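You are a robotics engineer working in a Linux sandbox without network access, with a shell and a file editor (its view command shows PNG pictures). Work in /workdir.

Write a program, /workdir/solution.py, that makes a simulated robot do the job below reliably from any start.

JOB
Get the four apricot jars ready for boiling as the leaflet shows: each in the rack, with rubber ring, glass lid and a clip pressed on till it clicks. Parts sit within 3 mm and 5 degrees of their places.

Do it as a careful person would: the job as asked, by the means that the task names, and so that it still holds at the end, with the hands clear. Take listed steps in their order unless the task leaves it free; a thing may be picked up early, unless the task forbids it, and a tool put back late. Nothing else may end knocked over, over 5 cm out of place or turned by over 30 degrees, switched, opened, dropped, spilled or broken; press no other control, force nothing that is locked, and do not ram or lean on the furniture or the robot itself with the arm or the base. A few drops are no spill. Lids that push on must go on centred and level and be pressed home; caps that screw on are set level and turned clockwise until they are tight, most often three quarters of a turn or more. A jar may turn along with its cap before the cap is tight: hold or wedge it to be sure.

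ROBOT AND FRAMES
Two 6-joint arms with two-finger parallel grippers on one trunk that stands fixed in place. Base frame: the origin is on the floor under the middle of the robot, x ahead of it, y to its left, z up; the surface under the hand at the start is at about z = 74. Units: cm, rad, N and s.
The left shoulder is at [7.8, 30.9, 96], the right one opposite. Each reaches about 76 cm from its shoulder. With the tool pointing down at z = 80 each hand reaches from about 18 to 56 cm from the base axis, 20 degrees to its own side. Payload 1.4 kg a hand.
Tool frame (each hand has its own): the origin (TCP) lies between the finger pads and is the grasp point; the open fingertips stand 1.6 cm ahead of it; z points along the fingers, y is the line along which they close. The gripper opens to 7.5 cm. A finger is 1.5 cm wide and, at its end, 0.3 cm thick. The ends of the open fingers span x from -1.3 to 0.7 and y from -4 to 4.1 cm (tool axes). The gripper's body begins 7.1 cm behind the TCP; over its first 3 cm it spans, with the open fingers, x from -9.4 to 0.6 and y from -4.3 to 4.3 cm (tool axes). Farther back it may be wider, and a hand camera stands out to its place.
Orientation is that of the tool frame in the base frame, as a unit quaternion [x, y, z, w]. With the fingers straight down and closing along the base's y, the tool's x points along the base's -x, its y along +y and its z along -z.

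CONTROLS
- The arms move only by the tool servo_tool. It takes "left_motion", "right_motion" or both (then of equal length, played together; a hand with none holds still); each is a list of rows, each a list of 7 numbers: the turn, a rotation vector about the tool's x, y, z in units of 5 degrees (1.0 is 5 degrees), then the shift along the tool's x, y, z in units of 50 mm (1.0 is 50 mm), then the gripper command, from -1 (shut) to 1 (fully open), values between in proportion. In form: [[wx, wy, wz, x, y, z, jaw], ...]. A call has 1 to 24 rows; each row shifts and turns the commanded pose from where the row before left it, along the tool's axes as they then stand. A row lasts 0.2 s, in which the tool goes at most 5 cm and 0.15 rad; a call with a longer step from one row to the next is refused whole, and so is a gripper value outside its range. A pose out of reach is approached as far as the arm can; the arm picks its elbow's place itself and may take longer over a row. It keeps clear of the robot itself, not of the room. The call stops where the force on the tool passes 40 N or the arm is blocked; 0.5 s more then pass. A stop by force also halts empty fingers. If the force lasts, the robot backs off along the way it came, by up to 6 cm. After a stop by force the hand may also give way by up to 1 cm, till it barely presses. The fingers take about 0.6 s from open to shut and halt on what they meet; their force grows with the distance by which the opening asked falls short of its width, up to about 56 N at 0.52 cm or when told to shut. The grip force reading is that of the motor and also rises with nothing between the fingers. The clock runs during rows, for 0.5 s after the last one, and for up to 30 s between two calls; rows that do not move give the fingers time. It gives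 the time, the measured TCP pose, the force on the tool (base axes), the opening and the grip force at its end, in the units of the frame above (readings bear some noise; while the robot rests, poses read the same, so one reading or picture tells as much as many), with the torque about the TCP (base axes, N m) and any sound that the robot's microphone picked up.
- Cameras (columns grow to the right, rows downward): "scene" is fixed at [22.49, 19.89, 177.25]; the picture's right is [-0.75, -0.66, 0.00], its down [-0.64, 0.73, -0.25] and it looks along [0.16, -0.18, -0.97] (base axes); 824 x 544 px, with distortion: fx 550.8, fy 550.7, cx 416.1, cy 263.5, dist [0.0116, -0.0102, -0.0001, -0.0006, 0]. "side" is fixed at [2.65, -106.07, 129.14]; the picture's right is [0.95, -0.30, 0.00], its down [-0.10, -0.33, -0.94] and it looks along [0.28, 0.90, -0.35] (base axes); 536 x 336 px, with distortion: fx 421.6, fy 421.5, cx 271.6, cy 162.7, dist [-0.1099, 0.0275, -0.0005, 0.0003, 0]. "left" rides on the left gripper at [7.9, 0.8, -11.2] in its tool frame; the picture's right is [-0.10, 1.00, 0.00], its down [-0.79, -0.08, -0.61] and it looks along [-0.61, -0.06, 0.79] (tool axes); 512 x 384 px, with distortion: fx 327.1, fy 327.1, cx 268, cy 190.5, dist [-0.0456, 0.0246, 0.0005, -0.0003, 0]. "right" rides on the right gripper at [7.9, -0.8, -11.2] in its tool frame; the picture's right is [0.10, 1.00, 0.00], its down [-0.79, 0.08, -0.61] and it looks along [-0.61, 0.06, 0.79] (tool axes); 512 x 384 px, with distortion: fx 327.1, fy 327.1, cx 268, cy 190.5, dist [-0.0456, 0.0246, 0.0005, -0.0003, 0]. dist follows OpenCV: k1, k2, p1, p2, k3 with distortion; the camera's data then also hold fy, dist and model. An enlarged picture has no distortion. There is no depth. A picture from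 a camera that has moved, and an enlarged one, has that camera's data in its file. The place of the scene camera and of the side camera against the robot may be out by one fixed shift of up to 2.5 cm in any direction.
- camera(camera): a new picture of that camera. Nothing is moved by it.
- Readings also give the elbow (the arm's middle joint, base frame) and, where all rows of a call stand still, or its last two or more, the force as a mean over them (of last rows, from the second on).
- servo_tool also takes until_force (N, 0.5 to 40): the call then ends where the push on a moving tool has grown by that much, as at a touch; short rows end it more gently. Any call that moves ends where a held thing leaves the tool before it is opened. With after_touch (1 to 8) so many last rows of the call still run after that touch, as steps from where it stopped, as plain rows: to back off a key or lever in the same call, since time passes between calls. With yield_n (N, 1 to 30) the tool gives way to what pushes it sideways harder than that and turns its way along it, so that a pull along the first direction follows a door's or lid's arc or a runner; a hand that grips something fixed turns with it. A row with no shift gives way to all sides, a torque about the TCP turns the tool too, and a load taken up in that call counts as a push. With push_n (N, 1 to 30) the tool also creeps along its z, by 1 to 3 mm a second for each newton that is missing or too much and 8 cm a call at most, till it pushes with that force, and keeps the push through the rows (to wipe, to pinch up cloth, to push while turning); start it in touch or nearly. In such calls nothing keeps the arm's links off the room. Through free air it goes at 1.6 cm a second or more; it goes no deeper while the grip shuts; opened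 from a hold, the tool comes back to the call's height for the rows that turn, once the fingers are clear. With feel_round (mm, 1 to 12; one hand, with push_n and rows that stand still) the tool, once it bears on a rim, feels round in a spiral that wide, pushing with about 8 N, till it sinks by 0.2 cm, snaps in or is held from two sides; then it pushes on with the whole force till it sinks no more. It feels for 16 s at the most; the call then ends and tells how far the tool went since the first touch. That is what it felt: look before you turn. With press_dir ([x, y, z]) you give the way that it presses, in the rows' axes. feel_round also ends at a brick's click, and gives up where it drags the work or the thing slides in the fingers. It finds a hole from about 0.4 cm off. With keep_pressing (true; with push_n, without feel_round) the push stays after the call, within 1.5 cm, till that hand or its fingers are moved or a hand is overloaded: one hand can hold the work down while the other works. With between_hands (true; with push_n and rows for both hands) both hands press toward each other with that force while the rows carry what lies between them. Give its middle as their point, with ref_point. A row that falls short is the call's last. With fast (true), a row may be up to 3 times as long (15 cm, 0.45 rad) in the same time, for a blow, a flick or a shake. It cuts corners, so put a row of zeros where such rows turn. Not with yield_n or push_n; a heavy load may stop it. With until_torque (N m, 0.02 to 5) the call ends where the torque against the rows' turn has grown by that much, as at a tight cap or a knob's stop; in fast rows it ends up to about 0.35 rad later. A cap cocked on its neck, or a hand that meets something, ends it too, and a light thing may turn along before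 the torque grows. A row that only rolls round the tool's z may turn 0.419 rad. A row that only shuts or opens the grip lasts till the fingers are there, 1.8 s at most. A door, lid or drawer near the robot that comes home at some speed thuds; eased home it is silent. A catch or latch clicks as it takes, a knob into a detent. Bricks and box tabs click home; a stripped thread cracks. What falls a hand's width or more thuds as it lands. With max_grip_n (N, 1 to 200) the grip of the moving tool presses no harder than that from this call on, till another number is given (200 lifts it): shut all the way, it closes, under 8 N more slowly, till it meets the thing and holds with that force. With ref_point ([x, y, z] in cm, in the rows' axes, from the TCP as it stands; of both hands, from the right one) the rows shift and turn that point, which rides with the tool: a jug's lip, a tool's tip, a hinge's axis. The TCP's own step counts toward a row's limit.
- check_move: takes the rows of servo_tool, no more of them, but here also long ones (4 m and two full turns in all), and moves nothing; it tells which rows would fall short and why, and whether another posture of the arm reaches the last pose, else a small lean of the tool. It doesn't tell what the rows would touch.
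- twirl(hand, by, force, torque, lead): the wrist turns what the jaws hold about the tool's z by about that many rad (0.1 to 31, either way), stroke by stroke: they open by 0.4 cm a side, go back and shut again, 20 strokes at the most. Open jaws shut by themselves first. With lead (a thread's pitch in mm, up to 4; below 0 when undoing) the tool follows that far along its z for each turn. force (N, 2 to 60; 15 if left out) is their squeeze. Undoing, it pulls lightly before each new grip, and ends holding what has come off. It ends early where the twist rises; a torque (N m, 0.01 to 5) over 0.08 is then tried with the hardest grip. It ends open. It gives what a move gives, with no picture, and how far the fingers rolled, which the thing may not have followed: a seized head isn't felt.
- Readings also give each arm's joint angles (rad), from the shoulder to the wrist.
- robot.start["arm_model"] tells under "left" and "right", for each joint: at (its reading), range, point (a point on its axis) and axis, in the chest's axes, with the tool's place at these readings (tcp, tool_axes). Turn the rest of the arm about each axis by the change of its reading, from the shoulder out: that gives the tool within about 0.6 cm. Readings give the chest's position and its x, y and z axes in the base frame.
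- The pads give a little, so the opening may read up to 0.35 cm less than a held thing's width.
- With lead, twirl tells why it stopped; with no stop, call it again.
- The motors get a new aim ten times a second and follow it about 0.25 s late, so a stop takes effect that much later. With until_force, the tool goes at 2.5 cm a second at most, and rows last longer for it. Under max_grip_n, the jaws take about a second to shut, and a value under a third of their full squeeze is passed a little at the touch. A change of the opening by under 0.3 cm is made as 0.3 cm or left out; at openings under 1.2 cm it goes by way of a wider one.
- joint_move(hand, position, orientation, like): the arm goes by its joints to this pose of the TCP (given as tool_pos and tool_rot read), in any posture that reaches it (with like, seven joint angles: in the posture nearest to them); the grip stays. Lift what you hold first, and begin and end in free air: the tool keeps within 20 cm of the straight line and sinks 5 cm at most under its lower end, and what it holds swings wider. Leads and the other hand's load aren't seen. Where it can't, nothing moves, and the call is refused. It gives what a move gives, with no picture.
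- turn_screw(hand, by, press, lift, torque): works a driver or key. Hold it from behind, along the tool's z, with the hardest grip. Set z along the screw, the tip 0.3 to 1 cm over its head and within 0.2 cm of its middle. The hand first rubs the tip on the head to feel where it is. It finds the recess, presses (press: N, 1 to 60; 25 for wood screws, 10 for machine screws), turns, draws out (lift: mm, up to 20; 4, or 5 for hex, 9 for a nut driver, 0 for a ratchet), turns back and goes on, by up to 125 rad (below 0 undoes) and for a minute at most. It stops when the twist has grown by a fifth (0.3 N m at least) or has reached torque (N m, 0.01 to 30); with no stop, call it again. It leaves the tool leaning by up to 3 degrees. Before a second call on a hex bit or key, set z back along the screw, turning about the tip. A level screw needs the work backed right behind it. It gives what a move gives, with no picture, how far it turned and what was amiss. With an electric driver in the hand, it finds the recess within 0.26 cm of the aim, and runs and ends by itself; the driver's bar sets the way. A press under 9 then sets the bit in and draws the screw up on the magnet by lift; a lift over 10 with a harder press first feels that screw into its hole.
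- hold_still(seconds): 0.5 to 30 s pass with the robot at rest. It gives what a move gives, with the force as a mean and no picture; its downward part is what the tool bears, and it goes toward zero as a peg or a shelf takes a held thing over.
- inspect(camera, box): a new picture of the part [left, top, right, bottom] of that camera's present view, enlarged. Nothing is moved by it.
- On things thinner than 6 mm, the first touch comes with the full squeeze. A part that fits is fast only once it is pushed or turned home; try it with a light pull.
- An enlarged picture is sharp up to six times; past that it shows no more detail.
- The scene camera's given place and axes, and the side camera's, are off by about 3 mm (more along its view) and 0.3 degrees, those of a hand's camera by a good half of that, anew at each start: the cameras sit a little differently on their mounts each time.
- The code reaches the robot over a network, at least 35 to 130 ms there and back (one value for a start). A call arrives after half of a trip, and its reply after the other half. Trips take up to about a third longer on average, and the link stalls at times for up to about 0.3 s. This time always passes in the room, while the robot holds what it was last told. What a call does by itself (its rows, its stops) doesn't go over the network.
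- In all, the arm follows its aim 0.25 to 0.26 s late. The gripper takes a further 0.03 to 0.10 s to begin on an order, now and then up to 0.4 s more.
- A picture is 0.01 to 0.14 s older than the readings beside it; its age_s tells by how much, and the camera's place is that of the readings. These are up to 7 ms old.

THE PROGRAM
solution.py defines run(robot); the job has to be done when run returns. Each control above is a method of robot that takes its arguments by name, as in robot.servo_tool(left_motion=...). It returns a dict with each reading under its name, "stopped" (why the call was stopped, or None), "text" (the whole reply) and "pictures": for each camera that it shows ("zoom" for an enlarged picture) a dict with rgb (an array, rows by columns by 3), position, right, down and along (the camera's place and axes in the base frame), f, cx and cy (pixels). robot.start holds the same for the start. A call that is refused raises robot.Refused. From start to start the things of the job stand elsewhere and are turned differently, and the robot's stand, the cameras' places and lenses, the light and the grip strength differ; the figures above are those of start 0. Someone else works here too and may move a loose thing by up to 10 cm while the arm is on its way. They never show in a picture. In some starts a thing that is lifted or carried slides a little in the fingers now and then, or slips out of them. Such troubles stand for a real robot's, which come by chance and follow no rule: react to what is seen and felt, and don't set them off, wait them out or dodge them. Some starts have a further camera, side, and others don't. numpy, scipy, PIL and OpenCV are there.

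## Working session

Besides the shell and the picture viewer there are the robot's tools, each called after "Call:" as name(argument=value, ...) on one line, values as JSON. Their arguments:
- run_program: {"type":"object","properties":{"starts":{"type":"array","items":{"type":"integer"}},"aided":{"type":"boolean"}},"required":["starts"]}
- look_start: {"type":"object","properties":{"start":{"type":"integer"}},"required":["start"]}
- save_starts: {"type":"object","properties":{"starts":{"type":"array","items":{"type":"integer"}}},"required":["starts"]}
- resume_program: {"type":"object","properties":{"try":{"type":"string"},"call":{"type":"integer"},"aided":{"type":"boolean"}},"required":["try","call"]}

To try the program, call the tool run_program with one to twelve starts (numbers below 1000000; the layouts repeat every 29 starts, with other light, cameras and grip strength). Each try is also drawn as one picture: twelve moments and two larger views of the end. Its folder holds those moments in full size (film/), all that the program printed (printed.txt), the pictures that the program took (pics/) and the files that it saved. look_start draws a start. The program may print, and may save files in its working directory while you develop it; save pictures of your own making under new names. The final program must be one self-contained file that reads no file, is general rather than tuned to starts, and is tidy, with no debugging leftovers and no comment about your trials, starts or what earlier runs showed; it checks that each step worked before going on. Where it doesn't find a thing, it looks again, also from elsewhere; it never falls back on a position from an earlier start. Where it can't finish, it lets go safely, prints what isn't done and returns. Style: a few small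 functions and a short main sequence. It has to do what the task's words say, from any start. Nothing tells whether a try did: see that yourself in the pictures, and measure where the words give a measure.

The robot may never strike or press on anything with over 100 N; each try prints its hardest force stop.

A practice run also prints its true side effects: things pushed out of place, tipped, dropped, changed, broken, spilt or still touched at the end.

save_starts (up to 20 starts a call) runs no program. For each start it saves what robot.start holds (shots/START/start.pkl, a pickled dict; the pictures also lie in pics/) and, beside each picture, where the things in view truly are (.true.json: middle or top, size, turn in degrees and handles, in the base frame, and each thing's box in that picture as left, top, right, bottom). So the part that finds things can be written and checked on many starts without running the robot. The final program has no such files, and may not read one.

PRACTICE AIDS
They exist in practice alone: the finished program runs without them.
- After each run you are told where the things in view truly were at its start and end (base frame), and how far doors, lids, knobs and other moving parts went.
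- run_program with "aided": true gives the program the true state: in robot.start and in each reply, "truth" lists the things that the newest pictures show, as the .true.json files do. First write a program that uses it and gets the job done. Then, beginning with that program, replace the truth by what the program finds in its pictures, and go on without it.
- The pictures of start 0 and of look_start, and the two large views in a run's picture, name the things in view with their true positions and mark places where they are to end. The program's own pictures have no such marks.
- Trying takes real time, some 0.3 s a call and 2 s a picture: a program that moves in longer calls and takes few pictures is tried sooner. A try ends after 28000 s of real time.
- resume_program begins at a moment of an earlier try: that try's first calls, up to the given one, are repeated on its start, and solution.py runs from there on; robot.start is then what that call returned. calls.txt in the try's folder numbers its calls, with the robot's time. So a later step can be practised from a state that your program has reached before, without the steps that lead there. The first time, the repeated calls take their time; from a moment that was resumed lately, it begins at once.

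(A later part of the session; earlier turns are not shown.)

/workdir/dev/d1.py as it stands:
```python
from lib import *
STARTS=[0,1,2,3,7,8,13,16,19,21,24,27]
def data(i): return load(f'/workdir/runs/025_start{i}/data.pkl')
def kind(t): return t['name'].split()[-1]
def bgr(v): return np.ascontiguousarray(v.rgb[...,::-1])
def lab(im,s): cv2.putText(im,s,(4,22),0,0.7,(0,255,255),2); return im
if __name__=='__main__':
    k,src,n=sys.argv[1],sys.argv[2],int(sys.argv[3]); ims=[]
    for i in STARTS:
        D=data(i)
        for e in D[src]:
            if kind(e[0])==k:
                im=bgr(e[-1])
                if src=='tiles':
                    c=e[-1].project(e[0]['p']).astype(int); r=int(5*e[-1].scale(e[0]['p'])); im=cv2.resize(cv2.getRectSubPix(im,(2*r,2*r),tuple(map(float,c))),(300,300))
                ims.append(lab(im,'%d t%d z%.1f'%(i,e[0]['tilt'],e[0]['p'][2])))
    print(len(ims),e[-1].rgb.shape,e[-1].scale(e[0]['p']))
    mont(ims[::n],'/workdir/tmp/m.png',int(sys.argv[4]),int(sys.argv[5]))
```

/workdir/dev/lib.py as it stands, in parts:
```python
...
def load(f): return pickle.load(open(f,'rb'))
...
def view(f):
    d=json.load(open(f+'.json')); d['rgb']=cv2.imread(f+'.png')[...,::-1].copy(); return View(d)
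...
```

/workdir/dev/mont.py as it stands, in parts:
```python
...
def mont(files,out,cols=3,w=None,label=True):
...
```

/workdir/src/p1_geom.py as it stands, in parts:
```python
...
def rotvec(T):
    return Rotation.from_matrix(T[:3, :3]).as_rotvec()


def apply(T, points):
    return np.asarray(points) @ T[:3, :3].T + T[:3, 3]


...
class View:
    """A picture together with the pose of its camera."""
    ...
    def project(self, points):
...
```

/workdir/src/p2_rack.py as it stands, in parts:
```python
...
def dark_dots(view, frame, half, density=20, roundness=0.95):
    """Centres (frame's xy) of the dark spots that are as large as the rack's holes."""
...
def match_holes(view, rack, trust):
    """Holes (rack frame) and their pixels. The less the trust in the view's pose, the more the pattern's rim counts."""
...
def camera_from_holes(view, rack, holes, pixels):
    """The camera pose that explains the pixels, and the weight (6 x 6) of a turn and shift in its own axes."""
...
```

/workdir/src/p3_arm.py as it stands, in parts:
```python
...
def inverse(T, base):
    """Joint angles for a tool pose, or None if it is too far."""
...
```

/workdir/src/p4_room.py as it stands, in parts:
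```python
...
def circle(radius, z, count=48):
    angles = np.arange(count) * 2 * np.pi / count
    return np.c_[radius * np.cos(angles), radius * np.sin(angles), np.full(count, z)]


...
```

View /workdir/tmp/m.png

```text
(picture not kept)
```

```bash
cd /workdir; cat > dev/d5.py <<'EOF'
from d2 import *
D=data(0); rack=D['rack']; ims=[]
for f in sorted(glob.glob('/workdir/runs/025_start0/pics/*_right.png'))[1:]:
    v=view(f[:-4]); im=bgr(v)
    for it in range(3):
        m=match_holes(v,rack,0.2)
        if m is None: print(f,None); break
        C,W=camera_from_holes(v,rack,*m); e=View(v.picture,C).project(apply(rack,m[0]))-m[1]
        print(f[-13:],len(m[0]),len(dark_dots(v,rack,14.0)),(C[:3,3]-v.given[:3,3]),rotvec(C@inv(v.given))/DEG,'rms %.2f'%e.std()); v=View(v.picture,C)
    for q in v.project(apply(rack,np.c_[HOLES,0*HOLES[:,0]])): cv2.circle(im,tuple(int(c) for c in q),1,(0,255,0),-1)
    ims.append(im)
mont(ims,'/workdir/tmp/m.png',5,380)
EOF
python dev/d5.py
```

```text
030_right.png 89 89 [-2.02  0.48 -1.12] [-7.72  3.5   0.63] rms 0.12
030_right.png 106 106 [-2.02  0.48 -1.12] [-7.71  3.48  0.63] rms 0.10
030_right.png 106 107 [-2.02  0.48 -1.12] [-7.72  3.48  0.63] rms 0.10
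034_right.png 99 99 [-1.01  0.52 -0.51] [-5.02 -0.42  0.59] rms 0.11
034_right.png 100 100 [-1.02  0.52 -0.51] [-5.02 -0.43  0.59] rms 0.13
034_right.png 100 100 [-1.02  0.52 -0.51] [-5.02 -0.43  0.59] rms 0.13
037_right.png 91 93 [-1.26  0.94 -0.04] [-4.82  0.63 -0.59] rms 0.11
037_right.png 91 91 [-1.26  0.93 -0.03] [-4.83  0.64 -0.58] rms 0.11
037_right.png 91 91 [-1.26  0.93 -0.03] [-4.83  0.64 -0.58] rms 0.11
039_right.png 111 111 [-0.96  0.99  0.54] [-5.06  0.05  0.82] rms 0.13
039_right.png 109 109 [-0.97  1.01  0.54] [-5.08  0.04  0.82] rms 0.12
039_right.png 109 109 [-0.97  1.    0.54] [-5.08  0.04  0.82] rms 0.12
041_right.png 64 64 [-1.18  0.87  0.31] [-5.04  0.36 -0.29] rms 0.14
041_right.png 64 64 [-1.18  0.89  0.32] [-5.08  0.36 -0.3 ] rms 0.14
041_right.png 63 63 [-1.18  0.88  0.31] [-5.07  0.36 -0.3 ] rms 0.14
```

View /workdir/tmp/m.png

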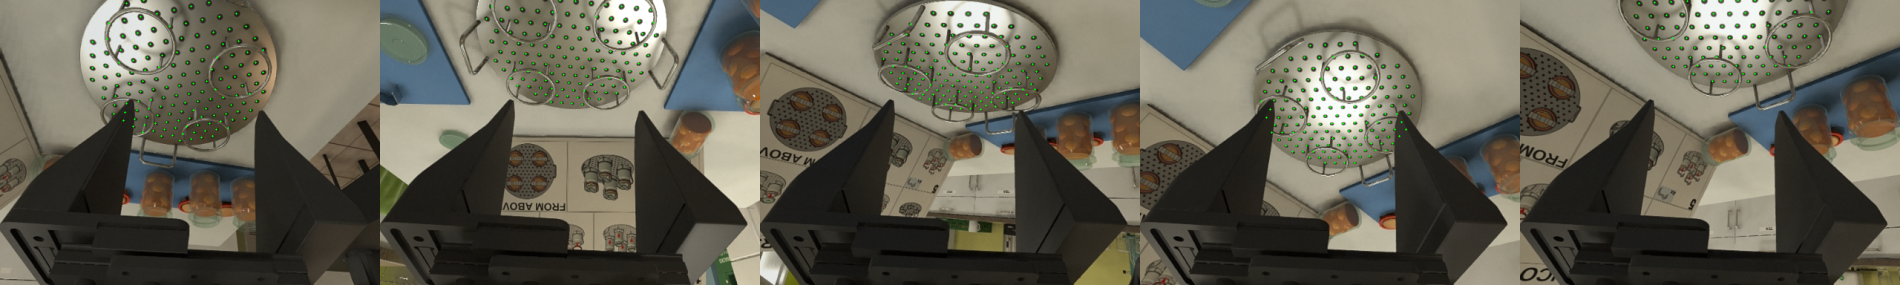

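```bash
cd /workdir; sed -n 25,42p runs/025_start0/calls.txt | tr '\n' ';'; echo; for n in 030 034 037; do python -c "
import json;d=json.load(open('runs/025_start0/pics/${n}_right.json'));print({k:d[k] for k in d if k in('position','along','age_s','right')})"; done; cat > dev/d6.py <<'EOF'
from d2 import *
s=load('/workdir/shots/0/start.pkl')
class R: start=s
a=Arm(R,'right'); D=data(0)
for f in sorted(glob.glob('/workdir/runs/025_start0/pics/*_right.png'))[1:]:
    v=view(f[:-4]); T=v.given@inv(a.mount); print(f[-13:],inverse(T,a.base),T[:3,3])
EOF
python dev/d6.py; cat runs/025_start*/log.txt | grep "^left [2-5]\|^right [4-5]" | tr -d '[]' | awk '{e=sqrt($4*$4+$5*$5+$6*$6); r=sqrt($7*$7+$8*$8+$9*$9); if (e>0.5||r>1.2) print}'
```

```text
25 55.3 s servo_tool;26 55.4 s camera;27 59.3 s servo_tool;28 59.4 s camera;29 62.0 s servo_tool;30 62.1 s camera;31 64.0 s servo_tool;32 64.1 s camera;33 69.7 s servo_tool;34 71.1 s servo_tool;35 71.2 s inspect;36 71.3 s inspect;37 71.5 s inspect;38 71.6 s inspect;39 71.8 s inspect;40 71.9 s inspect;41 72.0 s inspect;42 72.2 s inspect;
{'position': [47.91, -7.14, 99.45], 'right': [-0.9663, -0.2424, -0.086], 'along': [-0.1563, 0.8189, -0.5522], 'age_s': 0.036}
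{'position': [26.3, 10.75, 101.23], 'right': [-0.0177, 0.9964, 0.0822], 'along': [0.8271, 0.0609, -0.5588], 'age_s': 0.02}
{'position': [27.52, -10.69, 92.81], 'right': [-0.793, 0.6074, -0.047], 'along': [0.5986, 0.7626, -0.2453], 'age_s': 0.031}
030_right.png [ 0.69  1.04  0.51  1.37 -0.26 -1.01] [45.89  3.78 91.37]
034_right.png [0.92 0.96 0.61 1.31 0.2  0.99] [37.31 11.62 93.06]
037_right.png [ 0.77  0.23  2.04  0.2  -0.06 -0.05] [35.66 -0.36 88.86]
039_right.png [ 0.78  0.73  1.1   1.14 -0.06 -0.03] [37.36  1.95 90.72]
041_right.png [ 0.78  0.78  1.04  0.84 -0.07 -0.03] [42.94  7.85 91.2 ]
right 4 108 1.58 0.51 0.37  0.76 -1.4  -0.79
right 5 63 -0.59 -0.59  0.68  0.18  0.18 -0.27
left 2 103 -0.36 -0.39  0.05 0.03 0.09 0.27
left 3 99  1.06  1.66 -0.91 -1.44  3.69  6.59
left 2 102 -0.15 -0.62  0.11  0.56  0.4  -0.2 
left 2 102 -0.22 -0.39  0.   -1.3  -0.56  0.65
left 3 76  0.21 -0.16  0.49 -0.22 -0.08  0.16
```

```bash
cd /workdir && ls && ls src dev && cat src/p1_geom.py src/p2_rack.py
```

```text
dev
pics
runs
shots
solution.py
src
start0
tmp
dev:
__pycache__
arm0.py
b1.py
base.py
c1.py
d1.py
d2.py
d3.py
d4.py
d5.py
d6.py
exp.py
f1.py
f2.py
h1.py
k1.py
k2.py
kin.py
l1.py
l2.py
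last.sh
lib.py
m1.py
m2.py
mont.py
r1.py
r2.py
r3.py
r4.py
r5.py
reach.py
t1.py

src:
p1_geom.py
p2_rack.py
p3_arm.py
p4_room.py
p5_see.py
import itertools

import cv2
import numpy as np
from numpy.linalg import inv, norm
from scipy.optimize import least_squares
from scipy.spatial import cKDTree
from scipy.spatial.transform import Rotation

X, Y, Z = np.eye(3)
DEG = np.pi / 180
TABLE = 74.0
MAT = TABLE + 0.8
PLATE = TABLE + 0.9


class Trouble(Exception):
    """A step did not work out; the caller looks again and retries."""


# ---------------------------------------------------------------- geometry

def pose(R=np.eye(3), p=(0, 0, 0)):
    T = np.eye(4)
    T[:3, :3], T[:3, 3] = R, p
    return T


def shift(p):
    return pose(p=p)


def rot(vector):
    return cv2.Rodrigues(np.array(vector, float))[0]


def turn(vector):
    return pose(rot(vector))


def rotvec(T):
    return Rotation.from_matrix(T[:3, :3]).as_rotvec()


def apply(T, points):
    return np.asarray(points) @ T[:3, :3].T + T[:3, 3]


def unit(v):
    return v / (norm(v, axis=-1, keepdims=True) + 1e-12)


def wrap(angle, period=2 * np.pi):
    return (angle + period / 2) % period - period / 2


def heading(v):
    return np.arctan2(v[1], v[0])


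def between(A, B, t):
    R = A[:3, :3] @ rot(t * rotvec(A[:3, :3].T @ B[:3, :3]))
    return pose(R, (1 - t) * A[:3, 3] + t * B[:3, 3])


def aim(yaw, lean, p=(0, 0, 0)):
    """Tool pose with the fingers down, leant forward (camera lower) towards the heading yaw."""
    return pose(rot(Z * yaw) @ rot(Y * (np.pi - lean)), p)


# ---------------------------------------------------------------- pictures

class View:
    """A picture together with the pose of its camera."""

    def __init__(self, picture, T=None, white=(0, 0, 0)):
        self.picture, self.rgb, self.white, self.cache = picture, picture["rgb"], white, {}
        self.f = picture["f"]
        self.K = np.array([[self.f, 0, picture["cx"]], [0, picture.get("fy", self.f), picture["cy"]], [0, 0, 1]])
        self.dist = np.array(picture.get("dist", np.zeros(5)), float)
        self.given = pose(np.array([picture[k] for k in ("right", "down", "along")]).T, picture["position"])
        self.T = self.given if T is None else T

    def project(self, points):
        c = (np.asarray(points) - self.T[:3, 3]) @ self.T[:3, :3]
        depth = np.maximum(c[..., 2], 0.5)
        u, v = c[..., 0] / depth, c[..., 1] / depth
        if self.dist.any():
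            k1, k2, p1, p2 = self.dist[:4]
            r2 = np.minimum(u * u + v * v, 2.0)
            k = 1 + r2 * (k1 + k2 * r2)
            u, v = u * k + 2 * p1 * u * v + p2 * (r2 + 2 * u * u), v * k + p1 * (r2 + 2 * v * v) + 2 * p2 * u * v
        return np.stack([u * self.K[0, 0] + self.K[0, 2], v * self.K[1, 1] + self.K[1, 2]], -1)

    def rays(self, pixels):
        flat = cv2.undistortPoints(np.reshape(pixels, (-1, 1, 2)).astype(float), self.K, self.dist)[:, 0]
        return np.c_[flat, np.ones(len(flat))] @ self.T[:3, :3].T

    def at_height(self, pixels, z):
        d = self.rays(pixels)
        return self.T[:3, 3] + d * ((z - self.T[2, 3]) / d[:, 2])[:, None]

    def inside(self, pixels, border=0):
        h, w = self.rgb.shape[:2]
        return ((pixels >= border) & (pixels <= np.array([w, h]) - 1 - border)).all(-1)

    def scale(self, point):
        """Pixels per cm at a point."""
        return self.f / max((point - self.T[:3, 3]) @ self.T[:3, 2], 1.0)

    def box(self, points):
        h, w = self.rgb.shape[:2]
        pixels = self.project(points)
        low = np.clip(pixels.min(0), 0, [w - 24, h - 24])
        high = np.clip(pixels.max(0), low + 24, [w, h])
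        return [int(v) for v in (*low, *high)]

    def plan(self, frame, half, density):
        """The picture redrawn on the xy plane of a frame: column along x, row along y."""
        x, y = [(np.arange(int(2 * h * density)) / density - h) for h in np.broadcast_to(half, 2)]
        grid = np.stack(np.broadcast_arrays(x[None], y[:, None], 0.0), -1)
        pixels = self.project(apply(frame, grid)).astype(np.float32)
        return cv2.remap(self.rgb, pixels[..., 0], pixels[..., 1], cv2.INTER_LINEAR)


# ---------------------------------------------------------------- the rack's holes

PITCH = np.array([1.6, 1.4])
PATTERN_RADIUS = 10.3
HOLES = np.array([(i + j % 2 / 2, j) for i in range(-8, 9) for j in range(-8, 9)]) * PITCH
HOLES = HOLES[norm(HOLES, axis=1) < PATTERN_RADIUS]
HOLDERS = np.array([(x, y, 0.0) for x in (-5.0, 5.0) for y in (-5.0, 5.0)])


def dark_dots(view, frame, half, density=20, roundness=0.95):
    """Centres (frame's xy) of the dark spots that are as large as the rack's holes."""
    grey = cv2.GaussianBlur(cv2.cvtColor(view.plan(frame, half, density), cv2.COLOR_RGB2GRAY), (0, 0), 0.04 * density)
    size = int(1.0 * density) | 1
    ground = cv2.morphologyEx(grey, cv2.MORPH_CLOSE, cv2.getStructuringElement(cv2.MORPH_ELLIPSE, (size, size)))
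    dots = []
    for outline in cv2.findContours(np.uint8(grey < 0.7 * ground), cv2.RETR_LIST, cv2.CHAIN_APPROX_NONE)[0]:
        m = cv2.moments(outline)
        if 0.1 < m["m00"] / density ** 2 < 0.6:
            small, large = np.linalg.eigvalsh([[m["mu20"], m["mu11"]], [m["mu11"], m["mu02"]]])
            if small > 0.45 * large and m["m00"] ** 2 > roundness * 4 * np.pi * np.sqrt(small * large):
                dots.append((m["m10"] / m["m00"], m["m01"] / m["m00"]))
    return np.reshape(dots, (-1, 2)) / density - half


def nearest_knot(points):
    row = np.round(points[:, 1] / PITCH[1])
    column = np.round(points[:, 0] / PITCH[0] - row % 2 / 2) + row % 2 / 2
    return np.c_[column, row] * PITCH


def grow_lattice(dots, seed):
    """Knots of the hole pattern, counted from the seed, for the dots that belong to it."""
    flat = dots - dots[seed]
    distance = norm(flat, axis=1)
    for reach in (2.0, 3.6, 5.5, 8, 12, 25):
        knots = nearest_knot(flat)
        good = (distance < reach) & (norm(knots - flat, axis=1) < (0.4 if reach < 3 else 0.25))
        if good.sum() < 3:
            break
        terms = np.c_[dots, np.ones(len(dots))]
        if good.sum() >= 20:
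            terms = np.c_[terms, dots ** 2, dots.prod(1)]
        flat = terms @ np.linalg.lstsq(terms[good], knots[good], rcond=None)[0]
    knots = nearest_knot(flat)
    return knots, (norm(knots - flat, axis=1) < 0.12) & good


def match_holes(view, rack, trust):
    """Holes (rack frame) and their pixels. The less the trust in the view's pose, the more the pattern's rim counts."""
    dots = dark_dots(view, rack, 14.0)
    if len(dots) < 8:
        return None
    gaps = cKDTree(dots).query(dots, 5)[0][:, 1:]
    seeds = np.argsort(np.abs(gaps - 1.6).sum(1))[:4]
    knots, good, seed = max(((*grow_lattice(dots, s), s) for s in seeds), key=lambda grown: grown[1].sum())
    if good.sum() < 8:
        return None
    knots, dots = knots[good], dots[good]
    offset = np.median(dots - knots, axis=0)
    knots = knots + max(HOLES, key=lambda o: (norm(knots + o, axis=1) < PATTERN_RADIUS).sum() - trust * norm(o - offset))
    keep = norm(knots, axis=1) < PATTERN_RADIUS
    lifted = np.zeros((keep.sum(), 1))
    return np.c_[knots[keep], lifted], view.project(apply(rack, np.c_[dots[keep], lifted]))


def camera_from_holes(view, rack, holes, pixels):
    """The camera pose that explains the pixels, and the weight (6 x 6) of a turn and shift in its own axes."""
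    points = apply(rack, holes)

    def errors(x):
        return (View(view.picture, view.T @ pose(rot(x[:3]), x[3:])).project(points) - pixels).ravel()

    fit = least_squares(errors, np.zeros(6), loss="soft_l1", f_scale=0.3)
    return view.T @ pose(rot(fit.x[:3]), fit.x[3:]), fit.jac.T @ fit.jac / max(0.25, fit.fun.std()) ** 2


def rough_rack(view):
    """Middle of the densest patch of holes in a whole picture."""
    frame, half = shift((45, 10, PLATE)), np.array([36.0, 50.0])
    dots = dark_dots(view, frame, half, density=12, roundness=0.9)
    if len(dots) < 30:
        return None
    tree = cKDTree(dots)
    dots = dots[(np.abs(tree.query(dots, 4)[0][:, 1:] - 1.6) < 0.25).all(1)]
    if len(dots) < 15:
        return None
    crowd = max(cKDTree(dots).query_ball_point(dots, 11), key=len)
    return apply(frame, np.r_[(dots[crowd].min(0) + dots[crowd].max(0)) / 2, 0])


def fit_rack(view, middle):
    """Rack pose (x from handle to handle) as seen from a camera of known attitude; its height is left free."""
    dots = dark_dots(view, shift(middle), 14.0)
    if len(dots) < 20:
        return None
    pairs = cKDTree(dots).query_pairs(1.9, output_type="ndarray")
    steps = dots[pairs[:, 0]] - dots[pairs[:, 1]]
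    yaw = np.angle(np.exp(6j * heading(steps.T)).sum()) / 6
    fits = []
    for start in yaw + np.arange(3) * 60 * DEG:
        match = match_holes(view, pose(rot(Z * start), middle), trust=0.05)
        if match is not None and len(match[0]) >= 20:
            fit = least_squares(lambda x: (view.project(apply(pose(rot(Z * x[3]), x[:3]), match[0])) - match[1]).ravel(),
                                np.r_[middle, start], loss="soft_l1", f_scale=0.5)
            fits.append((fit.cost / len(match[0]), pose(rot(Z * fit.x[3]), fit.x[:3])))
    return min(fits, key=lambda f: f[0])[1] if fits else None
```

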